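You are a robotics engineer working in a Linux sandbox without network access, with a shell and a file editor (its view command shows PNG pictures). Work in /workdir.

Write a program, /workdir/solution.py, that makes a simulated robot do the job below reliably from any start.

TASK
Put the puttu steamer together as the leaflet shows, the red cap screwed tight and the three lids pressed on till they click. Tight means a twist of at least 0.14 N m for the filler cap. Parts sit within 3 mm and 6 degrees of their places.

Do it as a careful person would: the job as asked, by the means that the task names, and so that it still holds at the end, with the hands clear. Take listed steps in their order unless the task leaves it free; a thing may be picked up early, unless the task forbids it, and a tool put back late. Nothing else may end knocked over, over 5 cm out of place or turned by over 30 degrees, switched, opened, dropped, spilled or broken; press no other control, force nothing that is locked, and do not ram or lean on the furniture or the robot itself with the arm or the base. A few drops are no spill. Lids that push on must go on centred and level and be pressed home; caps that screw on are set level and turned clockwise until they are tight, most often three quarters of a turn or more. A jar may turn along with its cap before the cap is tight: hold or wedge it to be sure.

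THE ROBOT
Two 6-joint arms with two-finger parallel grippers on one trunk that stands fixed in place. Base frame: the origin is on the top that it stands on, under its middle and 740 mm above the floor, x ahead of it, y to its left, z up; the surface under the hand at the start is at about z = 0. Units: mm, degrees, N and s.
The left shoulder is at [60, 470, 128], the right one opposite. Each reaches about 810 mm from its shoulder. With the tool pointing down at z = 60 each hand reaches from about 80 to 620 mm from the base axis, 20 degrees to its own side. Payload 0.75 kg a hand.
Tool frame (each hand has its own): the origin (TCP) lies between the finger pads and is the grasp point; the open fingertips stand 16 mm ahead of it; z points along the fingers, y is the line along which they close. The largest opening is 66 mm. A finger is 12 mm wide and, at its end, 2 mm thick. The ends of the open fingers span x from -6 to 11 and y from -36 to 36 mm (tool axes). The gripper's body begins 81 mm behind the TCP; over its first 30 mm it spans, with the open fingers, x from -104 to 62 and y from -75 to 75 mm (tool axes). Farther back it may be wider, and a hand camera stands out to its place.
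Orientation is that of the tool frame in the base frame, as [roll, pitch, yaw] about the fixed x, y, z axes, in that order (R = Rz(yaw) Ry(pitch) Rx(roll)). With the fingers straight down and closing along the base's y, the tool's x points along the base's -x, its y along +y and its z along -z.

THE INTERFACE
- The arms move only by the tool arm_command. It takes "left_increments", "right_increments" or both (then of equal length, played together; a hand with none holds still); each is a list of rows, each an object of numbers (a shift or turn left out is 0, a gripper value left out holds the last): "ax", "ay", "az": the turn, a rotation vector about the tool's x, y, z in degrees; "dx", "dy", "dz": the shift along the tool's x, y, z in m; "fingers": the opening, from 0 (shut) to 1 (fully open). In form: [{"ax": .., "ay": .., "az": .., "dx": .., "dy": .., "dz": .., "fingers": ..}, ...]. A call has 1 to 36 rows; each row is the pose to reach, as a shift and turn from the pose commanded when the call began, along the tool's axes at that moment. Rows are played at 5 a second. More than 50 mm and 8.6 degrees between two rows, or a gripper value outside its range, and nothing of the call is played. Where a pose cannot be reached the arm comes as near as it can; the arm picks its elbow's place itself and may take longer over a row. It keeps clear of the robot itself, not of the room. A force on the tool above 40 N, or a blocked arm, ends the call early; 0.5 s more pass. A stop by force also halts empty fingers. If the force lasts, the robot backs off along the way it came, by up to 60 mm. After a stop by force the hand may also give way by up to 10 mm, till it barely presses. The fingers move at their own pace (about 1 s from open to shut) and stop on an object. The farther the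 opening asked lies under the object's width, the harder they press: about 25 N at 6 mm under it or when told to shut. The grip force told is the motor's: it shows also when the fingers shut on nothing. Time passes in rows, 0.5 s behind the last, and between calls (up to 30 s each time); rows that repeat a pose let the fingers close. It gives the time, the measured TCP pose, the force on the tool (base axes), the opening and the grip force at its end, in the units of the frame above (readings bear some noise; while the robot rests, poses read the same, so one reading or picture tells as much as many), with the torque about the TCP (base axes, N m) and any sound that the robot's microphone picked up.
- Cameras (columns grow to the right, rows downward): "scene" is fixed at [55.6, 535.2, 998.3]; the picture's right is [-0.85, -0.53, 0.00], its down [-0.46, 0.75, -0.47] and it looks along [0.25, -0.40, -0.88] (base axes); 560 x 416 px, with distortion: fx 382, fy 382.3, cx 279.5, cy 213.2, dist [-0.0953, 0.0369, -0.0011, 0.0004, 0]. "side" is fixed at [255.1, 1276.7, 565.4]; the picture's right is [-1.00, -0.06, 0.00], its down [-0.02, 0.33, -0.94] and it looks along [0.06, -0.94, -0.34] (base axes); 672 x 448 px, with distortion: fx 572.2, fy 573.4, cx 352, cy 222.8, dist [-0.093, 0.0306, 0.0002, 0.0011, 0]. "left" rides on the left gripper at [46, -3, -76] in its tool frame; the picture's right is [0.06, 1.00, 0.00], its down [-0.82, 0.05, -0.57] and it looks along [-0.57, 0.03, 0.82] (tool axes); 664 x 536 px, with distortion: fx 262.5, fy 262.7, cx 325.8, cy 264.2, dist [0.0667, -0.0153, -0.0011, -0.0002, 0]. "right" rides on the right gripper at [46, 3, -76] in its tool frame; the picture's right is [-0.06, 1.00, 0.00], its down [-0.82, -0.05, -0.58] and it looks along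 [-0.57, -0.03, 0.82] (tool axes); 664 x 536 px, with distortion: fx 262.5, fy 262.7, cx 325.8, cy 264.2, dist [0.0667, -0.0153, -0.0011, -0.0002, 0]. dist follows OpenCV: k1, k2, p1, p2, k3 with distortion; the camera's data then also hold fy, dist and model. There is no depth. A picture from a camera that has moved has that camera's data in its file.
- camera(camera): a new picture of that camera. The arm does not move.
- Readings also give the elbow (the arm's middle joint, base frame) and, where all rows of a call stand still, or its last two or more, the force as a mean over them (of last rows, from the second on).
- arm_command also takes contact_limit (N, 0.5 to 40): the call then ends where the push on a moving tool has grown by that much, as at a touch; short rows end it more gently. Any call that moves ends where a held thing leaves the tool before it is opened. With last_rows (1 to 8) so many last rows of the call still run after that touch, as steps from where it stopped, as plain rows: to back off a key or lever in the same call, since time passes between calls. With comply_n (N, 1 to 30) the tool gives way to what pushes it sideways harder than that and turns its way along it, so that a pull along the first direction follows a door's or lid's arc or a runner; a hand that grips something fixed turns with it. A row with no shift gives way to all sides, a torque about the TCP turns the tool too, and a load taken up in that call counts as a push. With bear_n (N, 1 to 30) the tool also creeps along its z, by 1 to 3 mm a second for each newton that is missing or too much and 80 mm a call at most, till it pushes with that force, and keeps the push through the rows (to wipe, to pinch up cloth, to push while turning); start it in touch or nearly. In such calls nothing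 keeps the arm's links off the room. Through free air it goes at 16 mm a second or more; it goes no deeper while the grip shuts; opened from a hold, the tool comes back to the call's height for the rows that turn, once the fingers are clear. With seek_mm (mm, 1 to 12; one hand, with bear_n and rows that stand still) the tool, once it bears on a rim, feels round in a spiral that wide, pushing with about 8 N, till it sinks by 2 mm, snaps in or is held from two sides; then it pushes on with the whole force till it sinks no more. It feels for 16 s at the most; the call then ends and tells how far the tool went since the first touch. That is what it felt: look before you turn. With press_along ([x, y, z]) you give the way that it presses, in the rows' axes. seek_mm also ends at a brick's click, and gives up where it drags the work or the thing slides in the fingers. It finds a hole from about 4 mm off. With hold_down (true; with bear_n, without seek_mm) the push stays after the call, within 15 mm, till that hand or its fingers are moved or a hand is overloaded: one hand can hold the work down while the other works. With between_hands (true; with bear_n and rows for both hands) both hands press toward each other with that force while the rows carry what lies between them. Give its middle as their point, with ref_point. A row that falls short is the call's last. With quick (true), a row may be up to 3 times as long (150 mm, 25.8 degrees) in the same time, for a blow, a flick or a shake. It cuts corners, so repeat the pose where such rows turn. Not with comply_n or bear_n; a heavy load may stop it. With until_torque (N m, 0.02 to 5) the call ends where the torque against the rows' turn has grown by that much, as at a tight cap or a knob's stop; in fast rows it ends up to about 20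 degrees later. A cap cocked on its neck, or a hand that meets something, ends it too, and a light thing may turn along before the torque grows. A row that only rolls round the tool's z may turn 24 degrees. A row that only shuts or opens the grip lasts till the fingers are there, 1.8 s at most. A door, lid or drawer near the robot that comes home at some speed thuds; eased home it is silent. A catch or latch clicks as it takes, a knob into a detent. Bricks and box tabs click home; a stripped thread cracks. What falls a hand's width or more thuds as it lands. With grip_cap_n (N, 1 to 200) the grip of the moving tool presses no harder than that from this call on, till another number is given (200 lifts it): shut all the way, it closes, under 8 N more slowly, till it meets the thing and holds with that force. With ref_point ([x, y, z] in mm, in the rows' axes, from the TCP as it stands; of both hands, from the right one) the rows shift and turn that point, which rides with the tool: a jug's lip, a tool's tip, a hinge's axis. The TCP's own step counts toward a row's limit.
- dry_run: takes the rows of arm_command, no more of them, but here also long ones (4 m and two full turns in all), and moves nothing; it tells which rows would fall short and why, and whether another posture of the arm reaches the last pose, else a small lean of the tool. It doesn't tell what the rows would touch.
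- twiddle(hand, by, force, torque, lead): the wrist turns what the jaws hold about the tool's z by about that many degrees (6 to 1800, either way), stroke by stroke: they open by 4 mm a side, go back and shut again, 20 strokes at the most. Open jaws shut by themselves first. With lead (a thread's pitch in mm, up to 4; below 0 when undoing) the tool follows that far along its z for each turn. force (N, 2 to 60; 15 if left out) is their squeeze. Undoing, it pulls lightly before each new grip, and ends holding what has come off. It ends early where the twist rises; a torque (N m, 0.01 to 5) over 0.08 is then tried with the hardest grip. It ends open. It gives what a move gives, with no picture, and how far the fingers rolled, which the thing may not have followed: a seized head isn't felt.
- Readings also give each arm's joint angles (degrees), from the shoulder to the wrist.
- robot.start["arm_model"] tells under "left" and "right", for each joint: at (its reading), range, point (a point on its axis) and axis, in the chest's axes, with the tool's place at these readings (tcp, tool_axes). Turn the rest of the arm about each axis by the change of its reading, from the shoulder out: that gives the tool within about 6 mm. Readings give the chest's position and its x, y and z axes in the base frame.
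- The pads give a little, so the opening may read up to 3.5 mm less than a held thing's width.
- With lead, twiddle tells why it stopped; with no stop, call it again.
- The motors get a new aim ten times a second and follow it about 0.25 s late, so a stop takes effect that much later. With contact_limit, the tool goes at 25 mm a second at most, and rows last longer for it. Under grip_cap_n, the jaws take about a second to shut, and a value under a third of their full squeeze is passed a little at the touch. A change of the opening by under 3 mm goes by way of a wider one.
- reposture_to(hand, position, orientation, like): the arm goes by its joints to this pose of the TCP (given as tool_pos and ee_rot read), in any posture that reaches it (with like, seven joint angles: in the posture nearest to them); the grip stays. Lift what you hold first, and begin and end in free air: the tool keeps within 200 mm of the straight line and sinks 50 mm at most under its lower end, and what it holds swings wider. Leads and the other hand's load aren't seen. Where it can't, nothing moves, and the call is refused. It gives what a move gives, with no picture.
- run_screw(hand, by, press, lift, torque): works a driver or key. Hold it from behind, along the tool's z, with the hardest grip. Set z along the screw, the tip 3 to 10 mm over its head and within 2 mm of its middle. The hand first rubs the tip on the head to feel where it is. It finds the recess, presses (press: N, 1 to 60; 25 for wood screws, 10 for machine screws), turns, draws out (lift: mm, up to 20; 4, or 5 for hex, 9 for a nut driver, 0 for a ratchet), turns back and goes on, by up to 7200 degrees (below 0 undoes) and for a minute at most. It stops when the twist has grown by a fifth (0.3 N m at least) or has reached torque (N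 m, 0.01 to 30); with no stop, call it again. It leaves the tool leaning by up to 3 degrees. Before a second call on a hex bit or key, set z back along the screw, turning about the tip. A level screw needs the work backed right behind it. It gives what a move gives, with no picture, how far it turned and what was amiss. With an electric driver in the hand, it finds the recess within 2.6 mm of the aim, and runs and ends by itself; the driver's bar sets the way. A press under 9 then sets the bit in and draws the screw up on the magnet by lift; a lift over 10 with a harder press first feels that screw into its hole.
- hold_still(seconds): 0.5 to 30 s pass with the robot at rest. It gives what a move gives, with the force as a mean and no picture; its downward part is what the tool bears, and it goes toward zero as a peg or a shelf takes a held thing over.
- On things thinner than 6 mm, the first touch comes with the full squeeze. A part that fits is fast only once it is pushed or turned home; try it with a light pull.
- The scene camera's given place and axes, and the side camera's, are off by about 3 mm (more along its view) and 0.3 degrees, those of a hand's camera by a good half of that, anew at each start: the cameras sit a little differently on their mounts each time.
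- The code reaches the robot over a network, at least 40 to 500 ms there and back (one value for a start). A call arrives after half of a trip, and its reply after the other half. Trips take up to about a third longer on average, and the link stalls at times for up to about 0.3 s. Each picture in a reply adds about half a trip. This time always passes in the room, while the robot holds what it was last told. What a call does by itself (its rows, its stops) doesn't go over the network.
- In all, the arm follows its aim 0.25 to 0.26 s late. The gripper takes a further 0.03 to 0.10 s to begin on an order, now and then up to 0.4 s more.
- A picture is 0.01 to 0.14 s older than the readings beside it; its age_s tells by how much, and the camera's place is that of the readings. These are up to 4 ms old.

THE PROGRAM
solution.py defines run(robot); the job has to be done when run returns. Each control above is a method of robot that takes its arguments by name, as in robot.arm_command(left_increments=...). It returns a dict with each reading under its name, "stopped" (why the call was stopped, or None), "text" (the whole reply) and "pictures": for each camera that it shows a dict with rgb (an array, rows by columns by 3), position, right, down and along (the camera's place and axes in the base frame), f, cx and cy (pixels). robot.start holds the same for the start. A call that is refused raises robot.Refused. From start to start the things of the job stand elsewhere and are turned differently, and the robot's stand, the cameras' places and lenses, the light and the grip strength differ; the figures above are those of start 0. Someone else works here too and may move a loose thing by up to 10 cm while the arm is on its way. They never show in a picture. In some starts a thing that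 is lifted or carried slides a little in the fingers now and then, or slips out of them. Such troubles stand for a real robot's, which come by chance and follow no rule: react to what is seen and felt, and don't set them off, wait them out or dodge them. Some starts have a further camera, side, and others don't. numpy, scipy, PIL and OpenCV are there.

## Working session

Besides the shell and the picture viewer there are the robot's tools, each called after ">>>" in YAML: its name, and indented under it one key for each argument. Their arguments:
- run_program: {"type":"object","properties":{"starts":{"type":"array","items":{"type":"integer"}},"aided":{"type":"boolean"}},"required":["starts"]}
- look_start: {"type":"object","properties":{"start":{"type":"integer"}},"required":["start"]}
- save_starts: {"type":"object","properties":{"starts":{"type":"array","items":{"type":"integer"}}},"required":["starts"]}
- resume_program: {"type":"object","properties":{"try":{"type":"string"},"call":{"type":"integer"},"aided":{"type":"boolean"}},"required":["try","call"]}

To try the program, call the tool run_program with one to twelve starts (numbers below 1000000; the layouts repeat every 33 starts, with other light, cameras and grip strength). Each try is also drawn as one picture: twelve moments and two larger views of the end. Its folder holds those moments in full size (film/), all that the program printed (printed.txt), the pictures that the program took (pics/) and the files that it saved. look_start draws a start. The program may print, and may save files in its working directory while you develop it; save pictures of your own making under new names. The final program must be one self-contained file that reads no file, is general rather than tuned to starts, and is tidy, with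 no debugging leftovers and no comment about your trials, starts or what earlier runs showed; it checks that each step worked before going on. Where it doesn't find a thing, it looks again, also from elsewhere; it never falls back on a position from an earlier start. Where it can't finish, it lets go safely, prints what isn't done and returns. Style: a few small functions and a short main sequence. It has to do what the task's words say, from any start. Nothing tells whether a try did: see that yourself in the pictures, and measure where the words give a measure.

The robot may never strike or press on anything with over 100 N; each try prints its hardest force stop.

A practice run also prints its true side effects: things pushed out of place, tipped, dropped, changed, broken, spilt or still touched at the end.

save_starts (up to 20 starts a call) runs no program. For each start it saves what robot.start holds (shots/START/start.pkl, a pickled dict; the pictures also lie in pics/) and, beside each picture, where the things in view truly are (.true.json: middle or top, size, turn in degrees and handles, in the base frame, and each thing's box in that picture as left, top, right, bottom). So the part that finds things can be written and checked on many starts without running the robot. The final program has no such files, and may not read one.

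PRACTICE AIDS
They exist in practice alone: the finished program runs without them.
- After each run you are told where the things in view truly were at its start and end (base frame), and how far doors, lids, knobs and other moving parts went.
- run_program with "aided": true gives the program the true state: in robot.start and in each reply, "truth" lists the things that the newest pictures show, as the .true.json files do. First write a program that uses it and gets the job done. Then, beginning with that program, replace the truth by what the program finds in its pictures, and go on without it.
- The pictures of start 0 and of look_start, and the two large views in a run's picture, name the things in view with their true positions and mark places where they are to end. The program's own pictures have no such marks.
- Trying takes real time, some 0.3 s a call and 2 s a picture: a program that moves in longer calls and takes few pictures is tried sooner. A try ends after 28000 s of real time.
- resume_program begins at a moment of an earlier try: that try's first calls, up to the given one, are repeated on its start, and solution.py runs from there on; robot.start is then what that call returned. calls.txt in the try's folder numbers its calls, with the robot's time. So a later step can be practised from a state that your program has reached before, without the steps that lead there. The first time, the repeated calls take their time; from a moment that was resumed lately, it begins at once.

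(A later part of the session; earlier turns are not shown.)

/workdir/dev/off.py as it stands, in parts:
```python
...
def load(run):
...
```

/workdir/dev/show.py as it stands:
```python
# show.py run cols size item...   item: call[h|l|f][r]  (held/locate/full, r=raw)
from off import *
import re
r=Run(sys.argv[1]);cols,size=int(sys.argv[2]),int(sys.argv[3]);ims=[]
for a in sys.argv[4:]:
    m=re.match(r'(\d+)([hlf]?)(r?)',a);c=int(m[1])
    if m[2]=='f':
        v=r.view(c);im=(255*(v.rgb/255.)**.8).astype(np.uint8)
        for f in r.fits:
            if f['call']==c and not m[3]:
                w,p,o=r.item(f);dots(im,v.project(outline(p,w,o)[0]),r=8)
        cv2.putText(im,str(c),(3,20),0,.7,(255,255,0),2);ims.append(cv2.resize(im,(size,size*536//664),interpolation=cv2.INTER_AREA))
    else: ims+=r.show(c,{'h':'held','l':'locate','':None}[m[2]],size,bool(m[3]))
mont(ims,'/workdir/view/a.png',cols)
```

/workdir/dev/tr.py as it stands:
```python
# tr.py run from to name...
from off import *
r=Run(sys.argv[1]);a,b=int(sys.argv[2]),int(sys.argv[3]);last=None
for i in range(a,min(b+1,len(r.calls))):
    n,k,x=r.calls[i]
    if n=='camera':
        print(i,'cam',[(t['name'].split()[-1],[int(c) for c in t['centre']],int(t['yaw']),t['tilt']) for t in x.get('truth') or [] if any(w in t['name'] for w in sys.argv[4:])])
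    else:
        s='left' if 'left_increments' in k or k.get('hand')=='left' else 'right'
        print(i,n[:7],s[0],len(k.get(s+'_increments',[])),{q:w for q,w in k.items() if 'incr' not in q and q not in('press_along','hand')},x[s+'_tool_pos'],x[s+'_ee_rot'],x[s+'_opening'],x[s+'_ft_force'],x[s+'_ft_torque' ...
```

```bash
cd /workdir; sed -n '/^168 /,/^178 /p' runs/013_start14/dbg.txt | cut -c1-250; cd dev; python3 tr.py 013_start14 168 178 tube | cut -c1-330; python3 show.py 013_start14 3 520 170f 172f 746f; cat ../runs/013_start14/calls.txt | sed -n 172,180p | cut -c1-300
```

```text
168 402s locate v168 tube@[321.6  13.7 146.7] t0 0.87 [ 0.4  0.5 -0.1  0.1 -0.1 -0. ]
168 402s result [ 1.  -0.5 82.6] 0.19 0.87
168 402s == tube [ 96.  335.8  28.2] 90.47 left 40.00 104.67 3.70 False
171 413s locate v171 tube@[ 95.4 334.6  30.3] t92 0.85 [-0.5 -1.2  2.1 -0.  -1.4  0.1]
173 415s locate v173 tube@[ 95.1 334.5  30.5] t92 0.85 [-0.3 -0.1  0.2 -0.   0.   0. ]
175 418s EVENT left hand out of reach, approached as far as the arm can: row 4 (row 4: the arm would meet the robot's body; short by 11.0 mm and 0.0 degrees)
176 420s EVENT left hand out of reach, approached as far as the arm can: row 3 (row 3: the arm would meet the robot's body; short by 3.0 mm and 0.0 degrees)
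176 420s at grip [  0.1   0.6 -34.8   0.1   0.1   0.2]
177 421s shut 38.30 19.70 [-2.8 -1.5 11.6]
177 421s == TROUBLE the tube was missed
227 545s locate v189 pot@[346.3  57.4  50.5] t0 0.82 [-0.1 -1.3 -1.  -0.  -0.1  0.2]
227 545s locate v224 tube@[320.9  11.9 144.6] t0 0.70 [-0.7 -0.5 -1.1  0.4 -0.2 -0. ]
227 545s locate v214 sieve@[191.3 -67.3  46.1] t0 0.87 [-0.4  1.   2.1  0.2 -0.   0. ]
227 545s guess [192. -68.   0.] sieve@[191.3 -67.3  46.1] t0 0.87 10.99
227 545s locate v214 lid@[186.1 -72.9  16.3] t0 0.40 [-1.5 -0.5  0.8 -0.   0.   0. ]
227 545s guess [192. -68.   0.] lid@[186.1 -72.9  16.3] t0 0.40 -0.01
227 545s locate v214 lid@[187.4 -73.   22.3] t22 0.40 [-0.2  1.1 -0.7  2.1  4.9 -0. ]
227 545s guess [192. -68.   0.] lid@[187.4 -73.   22.3] t22 0.40 -0.44
227 545s locate v214 lid@[186.  -73.   22.9] t19 0.39 [ 0.5 -1.2 -0.1  0.4  3.4  0. ]
227 545s guess [192. -68.   0.] lid@[186.  -73.   22.9] t19 0.39 -0.94
227 545s spot [192. -68.   0.] 0.95 0.00 0.00 sieve@[191.3 -67.3  46.1] t0 0.87
227 545s locate v210 sieve@[ 176.7 -192.    45.9] t0 0.90 [-0.  -0.7  1.9 -0.4  0.1  0. ]
227 545s guess [ 180. -191.    0.] sieve@[ 176.7 -192.    45.9] t0 0.90 13.16
227 545s locate v210 lid@[ 177.6 -194.8   23.3] t25 0.35 [-2.4  0.8  0.3 -4.8  8.  -0. ]
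227 545s guess [ 180. -191.    0.] lid@[ 177.6 -194.8   23.3] t25 0.35 -2.10
227 545s locate v210 lid@[ 188.9 -190.2   20.5] t16 0.38 [ 0.2  0.2 -2.5  0.8  2.1 -0. ]
227 545s guess [ 180. -191.    0.] lid@[ 188.9 -190.2   20.5] t16 0.38 -1.14
227 545s locate v210 lid@[ 184.5 -191.8   16.8] t0 0.38 [-0.1  0.6  1.3 -0.  -0.   0. ]
227 545s guess [ 180. -191.    0.] lid@[ 184.5 -191.8   16.8] t0 0.38 -0.54
227 545s spot [ 180. -191.    0.] 0.94 0.00 0.00 sieve@[ 176.7 -192.    45.9] t0 0.90
227 545s locate v185 coir grip@[176.8  76.6  18.9] t0 0.81 [-0.4  0.4 -1.1  0.  -0.   0. ]
227 545s guess [186.  94.   0.] coir grip@[176.8  76.6  18.9] t0 0.81 13.47
227 545s spot [186.  94.   0.] 0.94 0.00 0.97 coir grip@[176.8  76.6  18.9] t0 0.81
227 545s locate v224 lid@[ 387.5 -290.8   28.6] t0 0.84 [-1.1  0.6  1.1 -0.1 -0.   0. ]
227 545s guess [ 381. -287.   12.] lid@[ 387.5 -290.8   28.6] t0 0.84 11.86
227 545s locate v224 sieve@[ 390.5 -298.3   53.4] t0 0.37 [ 0.8  1.  -2.6 -0.2  0.1  0. ]
227 545s guess [ 381. -287.   12.] sieve@[ 390.5 -298.3   53.4] t0 0.37 -0.65
227 545s locate v224 tube@[ 394.3 -297.8   73.6] t2 0.21 [-0.  -0.1 -0.9  1.2  2.1  0. ]
227 545s guess [ 381. -287.   12.] tube@[ 394.3 -297.8   73.6] t2 0.21 -6.66
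227 545s spot [ 381. -287.   12.] 0.93 0.00 0.32 lid@[ 387.5 -290.8   28.6] t0 0.84
227 545s locate v212 lid@[132.6 323.9  19.2] t0 0.46 [-1.  -2.7  3.7  0.  -0.   0. ]
227 545s guess [129. 337.   0.] lid@[132.6 323.9  19.2] t0 0.46 1.77
227 545s locate v212 sieve@[124.6 336.5  42.1] t2 0.40 [-1.1 -3.2 -1.9  0.8  2.2  0. ]
227 545s guess [129. 337.   0.] sieve@[124.6 336.5  42.1] t2 0.40 0.06
227 545s locate v212 tube@[138.6 332.2  62.6] t2 0.30 [-0.7 -0.1  0.1  1.3  1.6  0. ]
227 545s guess [129. 337.   0.] tube@[138.6 332.2  62.6] t2 0.30 -3.31
227 545s locate v212 tube@[ 97.2 332.2  27.4] t91 0.72 [-0.9 -2.9 -0.6 -0.2  1.5  4.3]
227 545s guess [129. 337.   0.] tube@[ 97.2 332.2  27.4] t91 0.72 9.59
227 545s locate v212 tube@[ 97.2 332.3  27.4] t90 0.72 [-1.3 -1.  -0.6  0.3  1.5 -4.7]
227 545s guess [129. 337.   0.] tube@[ 97.2 332.3  27.4] t90 0.72 9.39
227 545s locate v212 lid@[136.8 333.4  16.7] t145 0.52 [ 1.2  0.1 -0.3 -5.8 -0.9 -1. ]
227 545s guess [129. 337.   0.] lid@[136.8 333.4  16.7] t145 0.52 2.32
227 545s locate v212 lid@[133.8 328.6  16.1] t174 0.53 [-2.8 -1.   0.6  3.2  4.5  0. ]
227 545s guess [129. 337.   0.] lid@[133.8 328.6  16.1] t174 0.53 2.43
227 545s spot [129. 337.   0.] 0.91 0.00 0.00 tube@[ 97.2 332.2  27.4] t91 0.72
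227 545s locate v216 sieve@[512.5   4.1  45.2] t1 0.83 [-0.2  0.4  1.2 -0.4 -0.7  0. ]
227 545s guess [513.   4.   0.] sieve@[512.5   4.1  45.2] t1 0.83 11.40
227 545s locate v216 lid@[519.8   4.5  13. ] t0 0.38 [ 2.2 -1.1 -2.5 -0.  -0.   0. ]
227 545s guess [513.   4.   0.] lid@[519.8   4.5  13. ] t0 0.38 -0.59
227 545s locate v216 tube@[515.5   0.6  64.4] t1 0.32 [-1.8 -1.7  1.9 -0.1 -1.2  0. ]
227 545s guess [513.   4.   0.] tube@[515.5   0.6  64.4] t1 0.32 -3.05
227 545s spot [513.   4.   0.] 0.91 0.00 0.00 sieve@[512.5   4.1  45.2] t1 0.83
227 545s locate v212 lid@[ 483.6 -297.6   29. ] t0 0.85 [-1.  -0.2  1.5 -0.  -0.1  0. ]
227 545s guess [ 486. -290.   12.] lid@[ 483.6 -297.6   29. ] t0 0.85 12.28
227 545s locate v212 lid@[ 483.6 -297.6   29.6] t2 0.86 [ 0.6  0.8 -5.4 -4.3 14.6  0. ]
227 545s guess [ 486. -290.   12.] lid@[ 483.6 -297.6   29.6] t2 0.86 12.61
227 545s locate v212 lid@[ 483.7 -297.7   29.7] t3 0.85 [ 1.  -0.7 -5.3  8.4 11.5  0. ]
227 545s guess [ 486. -290.   12.] lid@[ 483.7 -297.7   29.7] t3 0.85 12.33
227 545s locate v212 tube@[ 487.6 -306.    74.7] t2 0.29 [0.3 0.7 0.2 0.2 1.5 0. ]
227 545s guess [ 486. -290.   12.] tube@[ 487.6 -306.    74.7] t2 0.29 -3.56
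227 545s spot [ 486. -290.   12.] 0.91 0.00 0.25 lid@[ 483.6 -297.6   29.6] t2 0.86
227 545s locate v185 coir grip@[409.4 512.1  29.3] t22 0.84 [ 1.  -1.3  1.8 -4.7 -1.7  0. ]
227 545s guess [399. 508.   0.] coir grip@[409.4 512.1  29.3] t22 0.84 13.39
227 545s locate v185 coir grip@[409.4 512.1  29.4] t22 0.84 [-0.9  0.6  1.9 -5.3  4.6 -0. ]
227 545s guess [399. 508.   0.] coir grip@[409.4 512.1  29.4] t22 0.84 13.38
227 545s locate v185 coir grip@[409.1 517.   21.7] t0 0.49 [ 0.9 -0.2  1.7 -0.   0.1  0. ]
227 545s guess [399. 508.   0.] coir grip@[409.1 517.   21.7] t0 0.49 3.10
227 545s spot [399. 508.   0.] 0.91 0.00 0.95 coir grip@[409.4 512.1  29.3] t22 0.84
227 545s locate v197 lid@[ 375.  -418.8   16.9] t0 0.81 [-1.6  1.6  1.4 -0.  -0.   0. ]
227 545s guess [ 366. -413.    0.] lid@[ 375.  -418.8   16.9] t0 0.81 11.84
227 545s locate v197 lid@[ 375.  -418.9   17.4] t2 0.78 [ 0.9  0.7 -5.6 14.7  1.5 -0. ]
227 545s guess [ 366. -413.    0.] lid@[ 375.  -418.9   17.4] t2 0.78 11.17
227 545s locate v197 lid@[ 375.1 -418.8   17.3] t2 0.80 [ 0.1  1.  -5.7 13.2  7.7 -0. ]
227 545s guess [ 366. -413.    0.] lid@[ 375.1 -418.8   17.3] t2 0.80 11.49
227 545s locate v197 tube@[ 374.8 -421.2   61.8] t2 0.28 [-1.5 -0.5 -0.7  0.5  2.3  0. ]
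227 545s guess [ 366. -413.    0.] tube@[ 374.8 -421.2   61.8] t2 0.28 -4.02
227 545s spot [ 366. -413.    0.] 0.89 0.00 0.00 lid@[ 375.  -418.8   16.9] t0 0.81
227 545s locate v214 tube@[552.4 612.7  61.2] t1 0.35 [-0.9  1.4 -1.3  0.2 -1.   0. ]
227 545s guess [555. 607.   0.] tube@[552.4 612.7  61.2] t1 0.35 -1.53
227 545s locate v214 tube@[554.3 655.3  28.2] t92 0.70 [-2.3 -0.5  0.2  0.2  0.3  4.1]
227 545s guess [555. 607.   0.] tube@[554.3 655.3  28.2] t92 0.70 7.38
227 545s locate v214 tube@[554.2 655.4  28. ] t92 0.69 [ 5.4 -0.   0.   0.1 -0.3 -4.8]
227 545s guess [555. 607.   0.] tube@[554.2 655.4  28. ] t92 0.69 7.27
227 545s locate v214 tube@[554.4 617.4  62.4] t177 0.33 [-1.9  0.1 -0.1 -0.9  3.2  0. ]
227 545s guess [555. 607.   0.] tube@[554.4 617.4  62.4] t177 0.33 -2.10
227 545s spot [555. 607.   0.] 0.82 0.00 0.00 tube@[554.3 655.3  28.2] t92 0.70
227 545s spot [ 12. 319.   0.] 0.72 0.00 0.00 None 0
227 545s locate v187 coir grip@[277.4 454.7  31.8] t0 0.89 [ 1.2  0.5 -0.2 -0.1  0.1  0. ]
227 545s guess [267. 430.  12.] coir grip@[277.4 454.7  31.8] t0 0.89 16.56
227 545s locate v187 coir grip@[277.2 451.7  33.9] t10 0.77 [-0.5  1.4 -5.6  7.4 -1.1  0. ]
227 545s guess [267. 430.  12.] coir grip@[277.2 451.7  33.9] t10 0.77 11.55
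227 545s locate v187 coir grip@[275.9 451.9  34.6] t11 0.75 [-1.7  0.2 -4.9  5.8 -2.1  0. ]
227 545s guess [267. 430.  12.] coir grip@[275.9 451.9  34.6] t11 0.75 10.75
227 545s spot [267. 430.  12.] 0.69 0.00 0.97 coir grip@[277.4 454.7  31.8] t0 0.89
227 545s == stock [] [('cap', True), ('tube', np.True_)]
227 545s == tube [554.3 655.3  28.2] 91.86 left 50.00 66.49 4.33 False
229 562s locate v229 tube@[552.4 656.   29.9] t93 0.95 [-1.9  0.7  1.7 -0.7  0.   0.1]
231 564s locate v231 tube@[552.3 656.   30. ] t93 0.93 [-0.  -0.   0.1 -0.1 -0.   0. ]
234 571s at grip [ 2.   0.3  1.7 -0.3  0.8  0.1]
235 572s shut 49.80 21.10 [-1.7 -0.3 -0.4]
237 575s held v237 tube@[550.8 653.2  67.6] t94 0.85 [ 0.9  0.4  0.5  0.1  0.4 -0.1]
237 575s fitting 3.26 0 15
240 583s held v240 tube@[327.8  71.  189.6] t0 0.68 [ 0.1  0.1 -0.1  0.1  0.2 -0.1]
240 583s locate v240 pot@[346.3  58.6  50.6] t0 0.84 [-0.1  1.2  0.2  0.1  0.   0.3]
243 588s held v243 tube@[400.   61.7 184.8] t0 0.87 [-0.  -0.1  0.1 -0.1 -0.1  0.2]
243 588s locate v243 pot@[346.2  58.5  50.6] t0 0.85 [-0.  -0.1 -0.  -0.   0.   0.1]
244 590s over [-0.8 -0.2 10.7] [1.4 0.  1.7]
245 592s over [-1.3 -0.9  5.8] [ 1.1 -0.2  2. ]
246 594s over [-0.2 -1.2  3.6] [ 4.4 -3.5  0.5]
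247 596s entered [ -0.4   1.1 -12.1] [0.2 1.  2. ]
248 596s held v248 tube@[398.4  59.8 150.7] t1 0.79 [-0.2  0.   0.2  0.1  1.1 -0.1]
249 599s down [-1.5  1.7 82.8] [-0.3  1.4  6.7]
251 602s opened [ 1.2  0.6  0.4 -0.1  0.2 -0.2] [-1.1  1.4  0.3]
254 606s locate v254 tube@[399.   60.2 145.2] t1 0.79 [-0.2  1.  -0.7  1.4 -0.1  0. ]
254 606s result [-0.5 -0.3 82.1] 0.67 0.79
254 606s == tube [ 97.2 332.2  27.4] 90.54 left 50.00 104.49 4.41 False
257 616s locate v257 tube@[ 96.3 331.6  29.9] t91 0.89 [-0.9 -0.6  2.5 -0.  -0.6 -0.8]
259 618s locate v259 tube@[ 96.4 331.6  29.8] t91 0.90 [ 0.  -0.  -0.1 -0.  -0.   0. ]
261 621s EVENT left hand out of reach, approached as far as the arm can: row 5 (row 5: the arm would meet the robot's body; short by 9.0 mm and 0.0 degrees)
262 623s EVENT left hand out of reach, approached as far as the arm can: row 3 (row 3: the arm would meet the robot's body; short by 5.0 mm and 0.0 degrees)
262 623s at grip [  0.6   0.1 -33.8  -0.1   0.1  -0.3]
263 625s shut 36.60 18.80 [-3.  -1.1 11.4]
263 625s == TROUBLE the tube was missed
307 733s locate v277 pot@[347.8  56.9  49.2] t0 0.77 [ 1.5 -1.6 -1.5 -0.1  0.  -1.2]
307 733s locate v304 tube@[321.7  12.1 144. ] t1 0.71 [-0.1  0.2  0.7 -0.6  0.5 -0. ]
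307 733s locate v304 tube@[398.8  58.4 144.6] t0 0.69 [-1.7  0.7  0.9 -0.6  0.   0. ]
307 733s locate v300 sieve@[191.  -67.3  44.8] t1 0.79 [-0.7  1.   0.8 -0.1 -0.5  0. ]
307 733s guess [192. -65.   0.] sieve@[191.  -67.3  44.8] t1 0.79 9.48
307 733s locate v300 lid@[185.3 -72.2  14.7] t0 0.39 [-2.3  0.2 -0.8 -0.   0.1  0. ]
307 733s guess [192. -65.   0.] lid@[185.3 -72.2  14.7] t0 0.39 -0.39
307 733s locate v300 lid@[185.2 -70.   22.4] t18 0.35 [-2.4  1.1 -0.6  1.1  0.7 -0. ]
307 733s guess [192. -65.   0.] lid@[185.2 -70.   22.4] t18 0.35 -1.93
307 733s locate v300 lid@[184.9 -69.4  22. ] t20 0.37 [-1.4  2.3 -1.   1.5  4.6 -0. ]
307 733s guess [192. -65.   0.] lid@[184.9 -69.4  22. ] t20 0.37 -1.52
307 733s spot [192. -65.   0.] 0.95 0.00 0.00 sieve@[191.  -67.3  44.8] t1 0.79
307 733s locate v300 coir grip@[177.   76.6  18.6] t0 0.79 [-0.2  0.4 -1.4 -0.  -0.1  0. ]
307 733s guess [189.  88.   0.] coir grip@[177.   76.6  18.6] t0 0.79 12.68
307 733s spot [189.  88.   0.] 0.94 0.00 0.97 coir grip@[177.   76.6  18.6] t0 0.79
307 733s locate v296 sieve@[ 176.6 -191.9   45.7] t0 0.87 [-0.1 -0.6  1.7 -0.4  0.1  0. ]
307 733s guess [ 177. -191.    0.] sieve@[ 176.6 -191.9   45.7] t0 0.87 12.22
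307 733s locate v296 lid@[ 178.4 -195.3   22.9] t25 0.33 [-1.  -0.3 -0.1 -8.6  2.6  0. ]
307 733s guess [ 177. -191.    0.] lid@[ 178.4 -195.3   22.9] t25 0.33 -2.52
307 733s locate v296 lid@[ 179.9 -196.1   21.6] t24 0.32 [ 0.1  0.5 -1.4 -7.   1.5  0. ]
307 733s guess [ 177. -191.    0.] lid@[ 179.9 -196.1   21.6] t24 0.32 -2.81
307 733s locate v296 lid@[ 184.4 -191.7   17. ] t0 0.39 [-0.2  0.7  1.5 -0.  -0.1  0. ]
307 733s guess [ 177. -191.    0.] lid@[ 184.4 -191.7   17. ] t0 0.39 -0.18
307 733s spot [ 177. -191.    0.] 0.93 0.00 0.00 sieve@[ 176.6 -191.9   45.7] t0 0.87
307 733s locate v302 sieve@[512.3   4.5  45.4] t1 0.89 [-0.4  0.8  1.4  0.  -0.7  0. ]
307 733s guess [510.   1.   0.] sieve@[512.3   4.5  45.4] t1 0.89 13.03
307 733s locate v302 lid@[519.9   1.4  12.9] t0 0.37 [ 2.3  1.8 -2.6 -0.  -0.   0. ]
307 733s guess [510.   1.   0.] lid@[519.9   1.4  12.9] t0 0.37 -0.76
307 733s locate v302 tube@[537.5 -23.2  62.7] t2 0.37 [-0.8  1.5  0.2  1.4 -0.6  0. ]
307 733s guess [510.   1.   0.] tube@[537.5 -23.2  62.7] t2 0.37 -0.96
307 733s spot [510.   1.   0.] 0.93 0.00 0.00 sieve@[512.3   4.5  45.4] t1 0.89
307 733s locate v298 lid@[ 387.7 -290.8   28.7] t0 0.84 [-0.9  0.6  1.2 -0.1 -0.1  0. ]
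307 733s guess [ 381. -290.   12.] lid@[ 387.7 -290.8   28.7] t0 0.84 12.72
307 733s locate v298 tube@[ 381.8 -298.7   73.6] t2 0.22 [-0.5 -1.  -0.9 -0.1 -2.1  0. ]
307 733s guess [ 381. -290.   12.] tube@[ 381.8 -298.7   73.6] t2 0.22 -6.57
307 733s spot [ 381. -290.   12.] 0.92 0.00 0.07 lid@[ 387.7 -290.8   28.7] t0 0.84
307 733s locate v275 coir grip@[409.  512.1  29.7] t22 0.82 [ 0.7 -1.3  2.2 -4.7 -2.1  0. ]
307 733s guess [399. 508.   0.] coir grip@[409.  512.1  29.7] t22 0.82 12.96
307 733s locate v275 coir grip@[409.  512.   29.6] t22 0.81 [-1.3  0.6  2.1 -5.4  4.4  0. ]
307 733s guess [399. 508.   0.] coir grip@[409.  512.   29.6] t22 0.81 12.82
307 733s locate v275 coir grip@[408.5 516.9  21.2] t0 0.53 [ 0.3 -0.3  1.2 -0.1  0.   0. ]
307 733s guess [399. 508.   0.] coir grip@[408.5 516.9  21.2] t0 0.53 4.47
307 733s spot [399. 508.   0.] 0.91 0.00 0.95 coir grip@[409.  512.1  29.7] t22 0.82
307 733s locate v283 lid@[ 483.8 -297.5   28.8] t0 0.85 [-0.8 -0.1  1.3 -0.1 -0.1  0. ]
307 733s guess [ 480. -296.   12.] lid@[ 483.8 -297.5   28.8] t0 0.85 12.95
307 733s locate v283 lid@[ 483.8 -297.6   29.2] t3 0.88 [ 1.9 -1.9 -5.8  8.1 11.9  0. ]
307 733s guess [ 480. -296.   12.] lid@[ 483.8 -297.6   29.2] t3 0.88 13.83
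307 733s locate v283 lid@[ 483.8 -297.5   29.2] t3 0.87 [ 1.9 -1.  -5.8 12.6  6.8  0. ]
307 733s guess [ 480. -296.   12.] lid@[ 483.8 -297.5   29.2] t3 0.87 13.61
307 733s locate v283 tube@[ 483.3 -294.5   72.7] t4 0.26 [-1.   0.2 -1.8 -3.3  1.2  0. ]
307 733s guess [ 480. -296.   12.] tube@[ 483.3 -294.5   72.7] t4 0.26 -4.55
307 733s spot [ 480. -296.   12.] 0.90 0.00 0.12 lid@[ 483.8 -297.6   29.2] t3 0.88
307 733s locate v302 lid@[131.5 336.9  16.8] t0 0.44 [ 0.9  1.3  1.3  0.  -0.   0. ]
< truncated lines 187-770 >
...s locate v661 lid@[ 172.2 -194.4   20.7] t21 0.39 [-0.4 -1.5 -2.3 -3.6  7.8  0. ]
685 1731s guess [ 177. -191.    0.] lid@[ 172.2 -194.4   20.7] t21 0.39 -0.85
685 1731s locate v661 lid@[ 169.8 -194.1   14.6] t0 0.40 [ 0.2 -1.7 -0.9 -0.   0.1  0. ]
685 1731s guess [ 177. -191.    0.] lid@[ 169.8 -194.1   14.6] t0 0.40 0.05
685 1731s spot [ 177. -191.    0.] 0.94 0.00 0.00 sieve@[ 176.9 -192.2   46.2] t1 0.85
685 1731s locate v680 sieve@[512.1   4.2  46.1] t1 0.88 [-0.6  0.5  2.1  0.3 -0.5  0. ]
685 1731s guess [513.   4.   0.] sieve@[512.1   4.2  46.1] t1 0.88 12.11
685 1731s locate v680 lid@[518.8   2.4  13.5] t0 0.37 [ 1.2 -0.2 -2.  -0.  -0.1  0. ]
685 1731s guess [513.   4.   0.] lid@[518.8   2.4  13.5] t0 0.37 -0.84
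685 1731s locate v680 tube@[538.4  -0.2  62.9] t1 0.33 [0.1 0.5 0.4 0.5 0.  0. ]
685 1731s guess [513.   4.   0.] tube@[538.4  -0.2  62.9] t1 0.33 -2.39
685 1731s spot [513.   4.   0.] 0.93 0.00 0.00 sieve@[512.1   4.2  46.1] t1 0.88
685 1731s locate v676 lid@[ 387.6 -290.8   28.9] t0 0.84 [-1.   0.6  1.4 -0.1 -0.1  0. ]
685 1731s guess [ 393. -290.   12.] lid@[ 387.6 -290.8   28.9] t0 0.84 12.81
685 1731s locate v676 tube@[ 383.8 -300.    72.8] t2 0.21 [-1.5 -2.3 -1.7  1.7 -1.1  0. ]
685 1731s guess [ 393. -290.   12.] tube@[ 383.8 -300.    72.8] t2 0.21 -7.16
685 1731s spot [ 393. -290.   12.] 0.92 0.00 0.00 lid@[ 387.6 -290.8   28.9] t0 0.84
685 1731s locate v676 lid@[140.4 332.7  23.2] t17 0.43 [-1.4 -0.9  0.2  4.  -2.7  0. ]
685 1731s guess [150. 337.   0.] lid@[140.4 332.7  23.2] t17 0.43 0.37
685 1731s locate v676 lid@[140.  332.3  23.1] t20 0.47 [ 2.   0.5  0.1  0.8 -2.7  0. ]
685 1731s guess [150. 337.   0.] lid@[140.  332.3  23.1] t20 0.47 1.45
685 1731s locate v676 lid@[138.8 337.1  16.4] t0 0.42 [ 2.2  1.5  0.9  0.  -0.   0. ]
685 1731s guess [150. 337.   0.] lid@[138.8 337.1  16.4] t0 0.42 0.60
685 1731s locate v676 tube@[144.3 331.7  63. ] t3 0.33 [-1.  -0.6  0.5  2.4  1.2  0. ]
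685 1731s guess [150. 337.   0.] tube@[144.3 331.7  63. ] t3 0.33 -2.54
685 1731s locate v676 tube@[103.2 334.7  28.2] t90 0.75 [-0.7  1.3  0.2  0.1  2.3  0.7]
685 1731s guess [150. 337.   0.] tube@[103.2 334.7  28.2] t90 0.75 10.15
685 1731s locate v676 tube@[156.3 330.6  28. ] t90 0.58 [-1.9  2.8  0.   0.3 -1.6  6.6]
685 1731s guess [150. 337.   0.] tube@[156.3 330.6  28. ] t90 0.58 5.74
685 1731s locate v676 lid@[149.4 335.4  15.6] t135 0.56 [-0.7  0.4 -1.4  3.8 -2.8  0.2]
685 1731s guess [150. 337.   0.] lid@[149.4 335.4  15.6] t135 0.56 3.32
685 1731s locate v676 lid@[151.8 335.1  17.9] t141 0.48 [ 0.2 -0.5  0.9  3.6  0.8  1.3]
685 1731s guess [150. 337.   0.] lid@[151.8 335.1  17.9] t141 0.48 1.48
685 1731s spot [150. 337.   0.] 0.91 0.00 0.06 tube@[103.2 334.7  28.2] t90 0.75
685 1731s locate v653 coir grip@[409.2 512.   29.7] t22 0.83 [-0.2 -0.2  2.2 -5.4  5.2  0. ]
685 1731s guess [408. 496.  12.] coir grip@[409.2 512.   29.7] t22 0.83 12.95
685 1731s locate v653 coir grip@[409.2 512.   29.7] t22 0.83 [ 0.   0.8  2.2 -4.8 -1.2  0. ]
685 1731s guess [408. 496.  12.] coir grip@[409.2 512.   29.7] t22 0.83 13.17
685 1731s locate v653 coir grip@[409.  517.   21.8] t0 0.48 [ 0.8 -0.2  1.8 -0.1  0.1  0. ]
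685 1731s guess [408. 496.  12.] coir grip@[409.  517.   21.8] t0 0.48 2.79
685 1731s spot [408. 496.  12.] 0.91 0.00 0.96 coir grip@[409.2 512.   29.7] t22 0.83
685 1731s locate v676 lid@[ 483.5 -297.6   29.2] t0 0.86 [-1.1 -0.2  1.7 -0.1 -0.1  0. ]
685 1731s guess [ 480. -296.   12.] lid@[ 483.5 -297.6   29.2] t0 0.86 13.25
685 1731s locate v676 lid@[ 483.5 -297.6   29.6] t2 0.87 [ 0.1  1.5 -5.4 12.7  7.1 -0. ]
685 1731s guess [ 480. -296.   12.] lid@[ 483.5 -297.6   29.6] t2 0.87 13.67
685 1731s locate v676 lid@[ 483.5 -297.6   29.6] t2 0.87 [ 1.5 -1.9 -5.4  8.2 12.1 -0. ]
685 1731s guess [ 480. -296.   12.] lid@[ 483.5 -297.6   29.6] t2 0.87 13.59
685 1731s spot [ 480. -296.   12.] 0.90 0.00 0.06 lid@[ 483.5 -297.6   29.6] t2 0.87
685 1731s locate v657 lid@[ 374.7 -418.7   17. ] t0 0.79 [ 1.1  1.7  1.5  0.  -0.   0. ]
685 1731s guess [ 384. -416.    0.] lid@[ 374.7 -418.7   17. ] t0 0.79 10.53
685 1731s locate v657 lid@[ 374.7 -418.7   17.6] t1 0.79 [-0.7 -0.8 -5.4 14.8 -5.2 -0. ]
685 1731s guess [ 384. -416.    0.] lid@[ 374.7 -418.7   17.6] t1 0.79 10.79
685 1731s locate v657 lid@[ 374.9 -418.7   17.5] t2 0.79 [-0.9  0.7 -5.5  9.4 11.7  0. ]
685 1731s guess [ 384. -416.    0.] lid@[ 374.9 -418.7   17.5] t2 0.79 10.53
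685 1731s spot [ 384. -416.    0.] 0.88 0.00 0.00 lid@[ 374.7 -418.7   17.6] t1 0.79
685 1731s locate v667 coir grip@[277.4 454.7  31.6] t0 0.90 [ 1.2  0.5 -0.4 -0.1  0.1  0. ]
685 1731s guess [270. 430.  12.] coir grip@[277.4 454.7  31.6] t0 0.90 15.65
685 1731s locate v667 coir grip@[276.3 452.5  33.9] t8 0.76 [-1.4  1.9 -5.6 10.   2.6  0. ]
685 1731s guess [270. 430.  12.] coir grip@[276.3 452.5  33.9] t8 0.76 10.35
685 1731s locate v667 coir grip@[276.3 452.1  33.9] t10 0.77 [-0.3  1.7 -5.6  6.6 -3.3  0. ]
685 1731s guess [270. 430.  12.] coir grip@[276.3 452.1  33.9] t10 0.77 10.93
685 1731s spot [270. 430.  12.] 0.71 0.00 0.97 coir grip@[277.4 454.7  31.6] t0 0.90
685 1731s == stock [] [('cap', True), ('tube', np.True_), ('tube', np.True_)]
685 1731s == tube [103.2 334.7  28.2] 89.74 left 40.00 104.67 6.74 False
687 1760s locate v687 tube@[101.7 333.2  29.2] t91 0.85 [-1.5 -1.5  1.  -0.1 -1.3  0.1]
689 1762s locate v689 tube@[101.8 333.1  29.3] t91 0.82 [ 0.1 -0.1  0.1 -0.  -0.1 -0. ]
691 1765s EVENT left hand out of reach, approached as far as the arm can: row 4 (row 4: the arm would meet the robot's body; short by 8.0 mm and 0.0 degrees)
692 1766s EVENT left hand out of reach, approached as far as the arm can: row 3 (row 3: the arm would meet the robot's body; short by 5.0 mm and 0.0 degrees)
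692 1766s at grip [  0.1   0.6 -35.   -0.2   0.2   0.2]
693 1767s shut 42.20 21.10 [-2.5  0.5  7.4]
693 1767s == TROUBLE the tube was missed
737 1871s locate v730 pot@[347.3  57.4  49.6] t0 0.87 [ 0.1  0.5 -0.4 -0.2 -0.2 -0.8]
737 1871s locate v736 tube@[321.9  12.3 145.3] t0 0.69 [ 0.8 -1.1  0.5 -1.2  0.3 -0. ]
737 1871s locate v730 tube@[399.   58.4 145.6] t0 0.67 [ 0.6 -0.9 -1.1 -0.8  0.2  0. ]
737 1871s locate v730 sieve@[190.8 -66.7  44. ] t1 0.79 [-0.9 -1.4  0.  -0.5 -0.6  0. ]
737 1871s guess [192. -65.   0.] sieve@[190.8 -66.7  44. ] t1 0.79 9.95
737 1871s locate v730 lid@[183.7 -66.9  21.6] t14 0.38 [-1.   0.6 -1.4  0.9  5.4  0. ]
737 1871s guess [192. -65.   0.] lid@[183.7 -66.9  21.6] t14 0.38 -1.10
737 1871s locate v730 lid@[183.  -68.   13.9] t0 0.40 [-1.6  1.4 -1.6  0.   0.   0. ]
737 1871s guess [192. -65.   0.] lid@[183.  -68.   13.9] t0 0.40 0.06
737 1871s locate v730 lid@[187.5 -71.8  23.3] t20 0.35 [-0.  -0.6  0.3 -0.9  5.3 -0. ]
737 1871s guess [192. -65.   0.] lid@[187.5 -71.8  23.3] t20 0.35 -1.96
737 1871s spot [192. -65.   0.] 0.96 0.00 0.00 sieve@[190.8 -66.7  44. ] t1 0.79
737 1871s locate v732 coir grip@[176.6  76.9  18.7] t0 0.78 [-0.6  0.7 -1.3  0.  -0.   0. ]
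737 1871s guess [186.  94.   0.] coir grip@[176.6  76.9  18.7] t0 0.78 12.41
737 1871s spot [186.  94.   0.] 0.94 0.05 0.98 coir grip@[176.6  76.9  18.7] t0 0.78
737 1871s locate v732 sieve@[512.4   4.4  45.7] t1 0.88 [-0.3  0.7  1.7  0.1 -0.6  0. ]
737 1871s guess [510.   1.   0.] sieve@[512.4   4.4  45.7] t1 0.88 12.67
737 1871s locate v732 lid@[520.    6.3  12.9] t0 0.41 [ 2.4  0.7 -2.6 -0.  -0.   0. ]
737 1871s guess [510.   1.   0.] lid@[520.    6.3  12.9] t0 0.41 0.35
737 1871s locate v732 tube@[536.8 -20.2  63. ] t3 0.39 [-1.5  1.5  0.5  2.9 -0.1  0. ]
737 1871s guess [510.   1.   0.] tube@[536.8 -20.2  63. ] t3 0.39 -0.41
737 1871s spot [510.   1.   0.] 0.94 0.00 0.00 sieve@[512.4   4.4  45.7] t1 0.88
737 1871s locate v722 lid@[ 483.7 -297.5   28.9] t0 0.88 [-0.9 -0.1  1.4 -0.  -0.   0. ]
737 1871s guess [ 483. -290.   12.] lid@[ 483.7 -297.5   28.9] t0 0.88 12.79
737 1871s locate v722 lid@[ 483.8 -297.5   29.7] t2 0.87 [ 0.8  0.3 -5.3 -4.9 14.6  0. ]
737 1871s guess [ 483. -290.   12.] lid@[ 483.8 -297.5   29.7] t2 0.87 12.71
737 1871s locate v722 lid@[ 483.7 -297.5   29.6] t2 0.88 [ 1.   0.2 -5.4  2.  14.8 -0. ]
737 1871s guess [ 483. -290.   12.] lid@[ 483.7 -297.5   29.6] t2 0.88 12.98
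737 1871s locate v722 sieve@[ 484.3 -289.2   56. ] t4 0.35 [-4.4  1.1 -0.   0.3 -3.8  0. ]
737 1871s guess [ 483. -290.   12.] sieve@[ 484.3 -289.2   56. ] t4 0.35 -1.22
737 1871s spot [ 483. -290.   12.] 0.93 0.00 0.22 lid@[ 483.7 -297.5   29.6] t2 0.88
737 1871s locate v726 lid@[ 374.9 -418.6   16.9] t0 0.84 [ 1.3 -1.2  1.4 -0.  -0.   0. ]
737 1871s guess [ 372. -413.    0.] lid@[ 374.9 -418.6   16.9] t0 0.84 12.61
737 1871s locate v726 lid@[ 374.8 -418.4   17.8] t2 0.85 [ -1.2   1.2  -5.2 -11.8 -10.   -0. ]
737 1871s guess [ 372. -413.    0.] lid@[ 374.8 -418.4   17.8] t2 0.85 12.85
737 1871s locate v726 lid@[ 374.7 -418.6   17.7] t2 0.85 [ -1.8   0.5  -5.3   5.9 -13.7  -0. ]
737 1871s guess [ 372. -413.    0.] lid@[ 374.7 -418.6   17.7] t2 0.85 12.94
737 1871s locate v726 sieve@[ 375.  -426.4   44. ] t1 0.38 [ 0.3 -1.1 -0.   0.9  0.9  0. ]
737 1871s guess [ 372. -413.    0.] sieve@[ 375.  -426.4   44. ] t1 0.38 -0.50
737 1871s spot [ 372. -413.    0.] 0.93 0.00 0.00 lid@[ 374.7 -418.6   17.7] t2 0.85
737 1871s locate v726 sieve@[ 176.6 -191.9   45.6] t0 0.88 [-0.1 -0.6  1.6 -0.2  0.3  0. ]
737 1871s guess [ 177. -191.    0.] sieve@[ 176.6 -191.9   45.6] t0 0.88 12.22
737 1871s locate v726 lid@[ 170.7 -193.4   21.4] t15 0.38 [-1.9 -0.5 -1.6  2.6  4.8  0. ]
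737 1871s guess [ 177. -191.    0.] lid@[ 170.7 -193.4   21.4] t15 0.38 -1.15
737 1871s locate v726 lid@[ 169.5 -195.6   15. ] t0 0.39 [-0.1 -0.2 -0.5 -0.   0.   0. ]
737 1871s guess [ 177. -191.    0.] lid@[ 169.5 -195.6   15. ] t0 0.39 -0.38
737 1871s locate v726 lid@[ 172.4 -193.3   21.4] t18 0.40 [-0.4 -0.1 -1.6 -0.7  1.1  0. ]
737 1871s guess [ 177. -191.    0.] lid@[ 172.4 -193.3   21.4] t18 0.40 -0.62
737 1871s spot [ 177. -191.    0.] 0.93 0.00 0.00 sieve@[ 176.6 -191.9   45.6] t0 0.88
737 1871s locate v705 coir grip@[408.9 512.5  29.5] t22 0.84 [-0.3 -1.4  2.  -5.  -1.7  0. ]
737 1871s guess [405. 499.  12.] coir grip@[408.9 512.5  29.5] t22 0.84 12.60
737 1871s locate v705 coir grip@[408.9 512.5  29.5] t22 0.83 [-1.2 -0.7  2.  -5.6  4.7 -0. ]
737 1871s guess [405. 499.  12.] coir grip@[408.9 512.5  29.5] t22 0.83 12.44
737 1871s locate v705 coir grip@[408.5 517.   20.6] t0 0.49 [ 0.3  2.8  0.6 -0.1  0.   0. ]
737 1871s guess [405. 499.  12.] coir grip@[408.5 517.   20.6] t0 0.49 2.91
737 1871s spot [405. 499.  12.] 0.92 0.00 0.96 coir grip@[408.9 512.5  29.5] t22 0.84
737 1871s locate v728 lid@[ 387.6 -290.8   29. ] t0 0.85 [-1.   0.6  1.5 -0.1 -0.   0. ]
737 1871s guess [ 387. -287.   12.] lid@[ 387.6 -290.8   29. ] t0 0.85 13.03
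737 1871s locate v728 tube@[ 382.1 -300.7   74.1] t4 0.23 [-0.2  0.  -0.4  3.5 -2.   0. ]
737 1871s guess [ 387. -287.   12.] tube@[ 382.1 -300.7   74.1] t4 0.23 -6.18
737 1871s spot [ 387. -287.   12.] 0.92 0.00 0.00 lid@[ 387.6 -290.8   29. ] t0 0.85
737 1871s locate v728 tube@[145.6 325.8  60.7] t4 0.39 [ 3.3 -0.5 -1.8  0.5  4.   0. ]
737 1871s guess [138. 325.   0.] tube@[145.6 325.8  60.7] t4 0.39 -0.43
737 1871s locate v728 tube@[157.2 324.1  28.2] t93 0.56 [ 0.6  0.8  0.2 -0.   0.7 -0.4]
737 1871s guess [138. 325.   0.] tube@[157.2 324.1  28.2] t93 0.56 4.78
737 1871s locate v728 tube@[100.4 326.5  27.7] t90 0.78 [-1.  -0.2 -0.3  0.1  2.   1.2]
737 1871s guess [138. 325.   0.] tube@[100.4 326.5  27.7] t90 0.78 10.20
737 1871s locate v728 tube@[145.  323.7  60.2] t173 0.34 [-0.3 -2.6 -2.3  2.1  6.8  0. ]
737 1871s guess [138. 325.   0.] tube@[145.  323.7  60.2] t173 0.34 -2.18
737 1871s spot [138. 325.   0.] 0.91 0.00 0.00 tube@[100.4 326.5  27.7] t90 0.78
737 1871s locate v703 coir grip@[277.2 454.8  31.5] t0 0.91 [ 1.   0.6 -0.5 -0.1  0.   0. ]
737 1871s guess [261. 433.  12.] coir grip@[277.2 454.8  31.5] t0 0.91 16.95
737 1871s locate v703 coir grip@[277.  452.   33.6] t10 0.74 [-0.4  2.3 -5.9  7.3 -0.7  0. ]
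737 1871s guess [261. 433.  12.] coir grip@[277.  452.   33.6] t10 0.74 10.57
737 1871s locate v703 coir grip@[276.1 452.7  33.9] t8 0.76 [-0.8  0.6 -5.6  8.1 -4.   0. ]
737 1871s guess [261. 433.  12.] coir grip@[276.1 452.7  33.9] t8 0.76 11.34
737 1871s spot [261. 433.  12.] 0.69 0.00 0.96 coir grip@[277.2 454.8  31.5] t0 0.91
737 1871s == stock [] [('cap', True), ('tube', np.True_), ('tube', np.True_)]
737 1871s == tube [100.4 326.5  27.7] 89.98 left -70.00 79.02 5.91 tube@[288.  256.   74.4] t0
739 1894s locate v739 tube@[ 99.9 326.6  30.5] t92 0.86 [-0.5  0.1  2.8 -0.1 -2.  -0.2]
741 1896s locate v741 tube@[ 99.8 326.6  30.5] t92 0.84 [-0.1 -0.   0.  -0.  -0.  -0. ]
743 1900s EVENT left hand out of reach, approached as far as the arm can: row 6 (row 6: the arm would meet the robot's body; short by 4.0 mm and 0.0 degrees)
744 1901s EVENT left hand out of reach, approached as far as the arm can: row 3 (row 3: the arm would meet the robot's body; short by 4.0 mm and 0.0 degrees)
744 1901s at grip [ -0.2  -1.5 -20.5   0.   -0.2   0.1]
745 1903s shut 47.90 21.40 [-2.1 -1.9  5.4]
747 1905s held v747 tube@[ 94.  322.3  89.8] t92 0.22 [-0.  -0.   2.6  0.   0.4  0.1]
747 1905s == TROUBLE the tube has shifted in the fingers
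751 1916s EVENT heard: thud | stopped in row 11 (left hand): the held thing left the tool; the commanded pose is now the measured one
751 1916s == TROUBLE a part has slipped from the fingers
758 1928s CPU 230.75 MB 361
168 cam [('tube', [552, 653, 28], -5, 93), ('tube', [94, 335, 28], -88, 92), ('tube', [318, 11, 145], -65, 0)]
169 arm_com l 15 {} [48.8, 163.9, 325.6] [161.8, 11.7, 56.1] 66.0 [-0.7, -5.0, 4.5] [0.13, 0.06, 0.01]
170 arm_com l 18 {} [-3.5, 310.5, 73.4] [-147.8, -46.2, -28.4] 66.0 [-0.2, -0.5, 1.8] [-0.06, 0.08, 0.0]
171 cam [('tube', [552, 653, 28], -5, 93), ('tube', [94, 335, 28], -88, 92), ('tube', [318, 11, 145], -65, 0), ('board', [372, 355, 6], -90, 0)]
172 arm_com l 6 {} [13.6, 317.1, 61.3] [-145.7, -47.1, -30.0] 66.0 [-1.1, -0.3, 2.6] [0.1, -0.03, 0.0]
173 cam [('tube', [552, 653, 28], -5, 93), ('tube', [94, 335, 28], -88, 92), ('tube', [318, 11, 145], -65, 0), ('board', [372, 355, 6], -90, 0)]
174 arm_com l 2 {} [13.8, 317.2, 61.3] [-145.6, -47.2, -30.0] 66.0 [0.1, 0.1, 2.8] [0.11, -0.06, 0.01]
175 arm_com l 8 {} [23.4, 319.3, 54.0] [-145.8, -47.2, -29.8] 66.0 [-2.5, 0.1, 1.4] [0.12, -0.07, 0.06]
176 arm_com l 14 {} [26.4, 319.0, 51.8] [-145.8, -47.2, -29.8] 66.0 [-1.8, 0.1, 1.9] [0.1, -0.03, 0.04]
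177 arm_com l 2 {} [28.6, 318.4, 55.0] [-145.2, -48.4, -30.3] 38.3 [-2.8, -1.5, 11.6] [-0.03, -0.01, 0.06]
178 arm_com l 2 {} [27.2, 319.1, 51.8] [-145.6, -47.7, -29.8] 46.2 [-0.9, -0.4, 1.4] [-0.03, -0.01, -0.08]
172 415.4 s arm_command
173 415.5 s camera
174 416.8 s arm_command
175 418.3 s arm_command
176 419.6 s arm_command
177 421.1 s arm_command
178 422.6 s arm_command
179 425.2 s arm_command
180 426.7 s arm_commandTraceback (most recent call last):
  File "/workdir/dev/show.py", line 8, in <module>
    v=r.view(c);im=(255*(v.rgb/255.)**.8).astype(np.uint8)
  File "/workdir/dev/off.py", line 76, in view
    n,k,r=s.calls[call];a=s.arms[k['camera']]
                                 ~^^^^^^^^^^
KeyError: 'camera'
```

```bash
cd /workdir; ls runs/013_start14 runs/013_start14/film | head -50; python3 - <<'E'
import json,glob
for s in range(33):
    T={}
    for f in glob.glob(f'shots/{s}/pics/*.true.json'):
        d=json.load(open(f))
        d=d if isinstance(d,list) else d.get('things',d)
        for t in d:
            T[(t['name'],tuple(t['centre']))]=t
    out=[]
    for t in T.values():
        if 'board' in t['name'] or 'leaflet' in t['name']: continue
        c=t['centre']
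        import math
        d=min(math.hypot(c[0]-60,c[1]-y) for y in(470,-470))
        d0=math.hypot(c[0],c[1])
        if d<215 or d0<170: out.append((t['name'].split()[-1],[int(x) for x in c],int(d),int(d0),t.get('tilt')))
    print(s,out)
E
```

```text
runs/013_start14:
calls.txt
dbg.txt
film
film.png
fits.pkl
log.pkl
pics
printed.txt
solution.py

runs/013_start14/film:
00_0s.png
01_51s.png
02_138s.png
03_201s.png
04_294s.png
05_425s.png
06_661s.png
07_925s.png
08_1143s.png
09_1336s.png
10_1649s.png
11_1928s.png
0 [('grip', [232, 405, 28], 183, 466, 17), ('cap', [220, -373, 22], 187, 433, 0)]
1 [('lid', [218, -396, 28], 174, 452, 0)]
2 [('tube', [141, 69, 28], 409, 156, 92)]
3 [('grip', [203, 412, 29], 154, 459, 20), ('sieve', [207, -435, 56], 151, 481, 0), ('grip', [154, -41, 20], 439, 159, 0), ('cap', [171, -329, 22], 179, 370, 0)]
4 [('grip', [219, 386, 32], 179, 443, 0), ('sieve', [256, -454, 56], 196, 521, 0), ('cap', [227, -396, 22], 182, 456, 0)]
5 [('tube', [73, 275, 28], 195, 284, 92), ('grip', [219, 328, 32], 213, 394, 0), ('lid', [192, -372, 22], 164, 418, 14)]
6 [('tube', [18, 277, 28], 197, 277, 92), ('tube', [184, 385, 75], 150, 426, 0), ('grip', [145, 49, 20], 429, 153, 0), ('cap', [216, -380, 22], 180, 437, 0), ('lid', [145, -44, 16], 434, 151, 0)]
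7 []
8 [('grip', [207, 382, 32], 171, 434, 0), ('lid', [172, -312, 16], 193, 356, 0)]
9 [('grip', [236, 389, 20], 193, 454, 0), ('tube', [139, 81, 63], 396, 160, 0), ('cap', [176, -327, 22], 184, 371, 0), ('lid', [204, -430, 28], 149, 475, 0)]
10 [('sieve', [137, -354, 44], 139, 379, 0), ('lid', [260, -395, 28], 213, 472, 0)]
11 [('sieve', [139, -338, 44], 153, 365, 0), ('grip', [243, 376, 27], 205, 447, 15)]
12 [('lid', [226, -343, 28], 209, 410, 0)]
13 [('grip', [234, 393, 32], 190, 457, 0), ('lid', [179, -320, 16], 191, 366, 0)]
14 [('tube', [94, 335, 28], 139, 347, 92)]
15 [('sieve', [138, -346, 13], 146, 372, 100)]
16 [('tube', [231, 342, 75], 213, 412, 0), ('grip', [235, 465, 27], 175, 521, 15), ('tube', [68, 263, 28], 207, 271, 92), ('cap', [221, -399, 22], 175, 456, 0)]
17 [('tube', [53, 112, 28], 358, 123, 92)]
18 [('sieve', [258, -517, 56], 203, 577, 0)]
19 [('sieve', [192, -317, 44], 202, 370, 0), ('tube', [234, 369, 75], 201, 436, 0)]
20 [('tube', [58, 282, 28], 188, 287, 92)]
21 [('lid', [255, -414, 28], 202, 486, 0), ('lid', [188, -305, 23], 208, 358, 15)]
22 [('sieve', [193, -308, 44], 209, 363, 0), ('grip', [231, 342, 32], 213, 412, 0)]
23 [('tube', [238, 369, 75], 204, 439, 0), ('grip', [151, 282, 28], 208, 319, 18), ('sieve', [145, -325, 44], 168, 355, 0)]
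24 [('grip', [222, 456, 32], 162, 507, 0), ('sieve', [236, -461, 13], 176, 517, 100)]
25 [('grip', [226, 401, 29], 179, 460, 21), ('cap', [197, -421, 10], 145, 464, 0)]
26 [('sieve', [188, -395, 56], 148, 437, 0), ('cap', [149, -53, 10], 426, 158, 0)]
27 [('grip', [228, 392, 32], 185, 453, 0)]
28 [('grip', [207, 349, 29], 190, 405, 22), ('cap', [227, -345, 22], 208, 412, 0), ('lid', [232, -434, 28], 175, 492, 0)]
29 []
30 [('cap', [189, -379, 10], 157, 423, 0), ('lid', [259, -432, 28], 202, 503, 0)]
31 []
32 [('lid', [229, -463, 28], 169, 516, 0)]
```

```bash
cd /workdir/dev; python3 show.py 013_start14 2 600 171f 173f; python3 - <<'E'
import cv2
a=cv2.imread('/workdir/runs/013_start14/film/05_425s.png');print(a.shape)
b=cv2.imread('/workdir/view/a.png');print(b.shape)
a=cv2.resize(a,(b.shape[1],a.shape[0]*b.shape[1]//a.shape[1]))
import numpy as np
cv2.imwrite('/workdir/view/a.png',np.vstack([b,a]))
E
```

```text
(400, 640, 3)
(484, 1200, 3)
```

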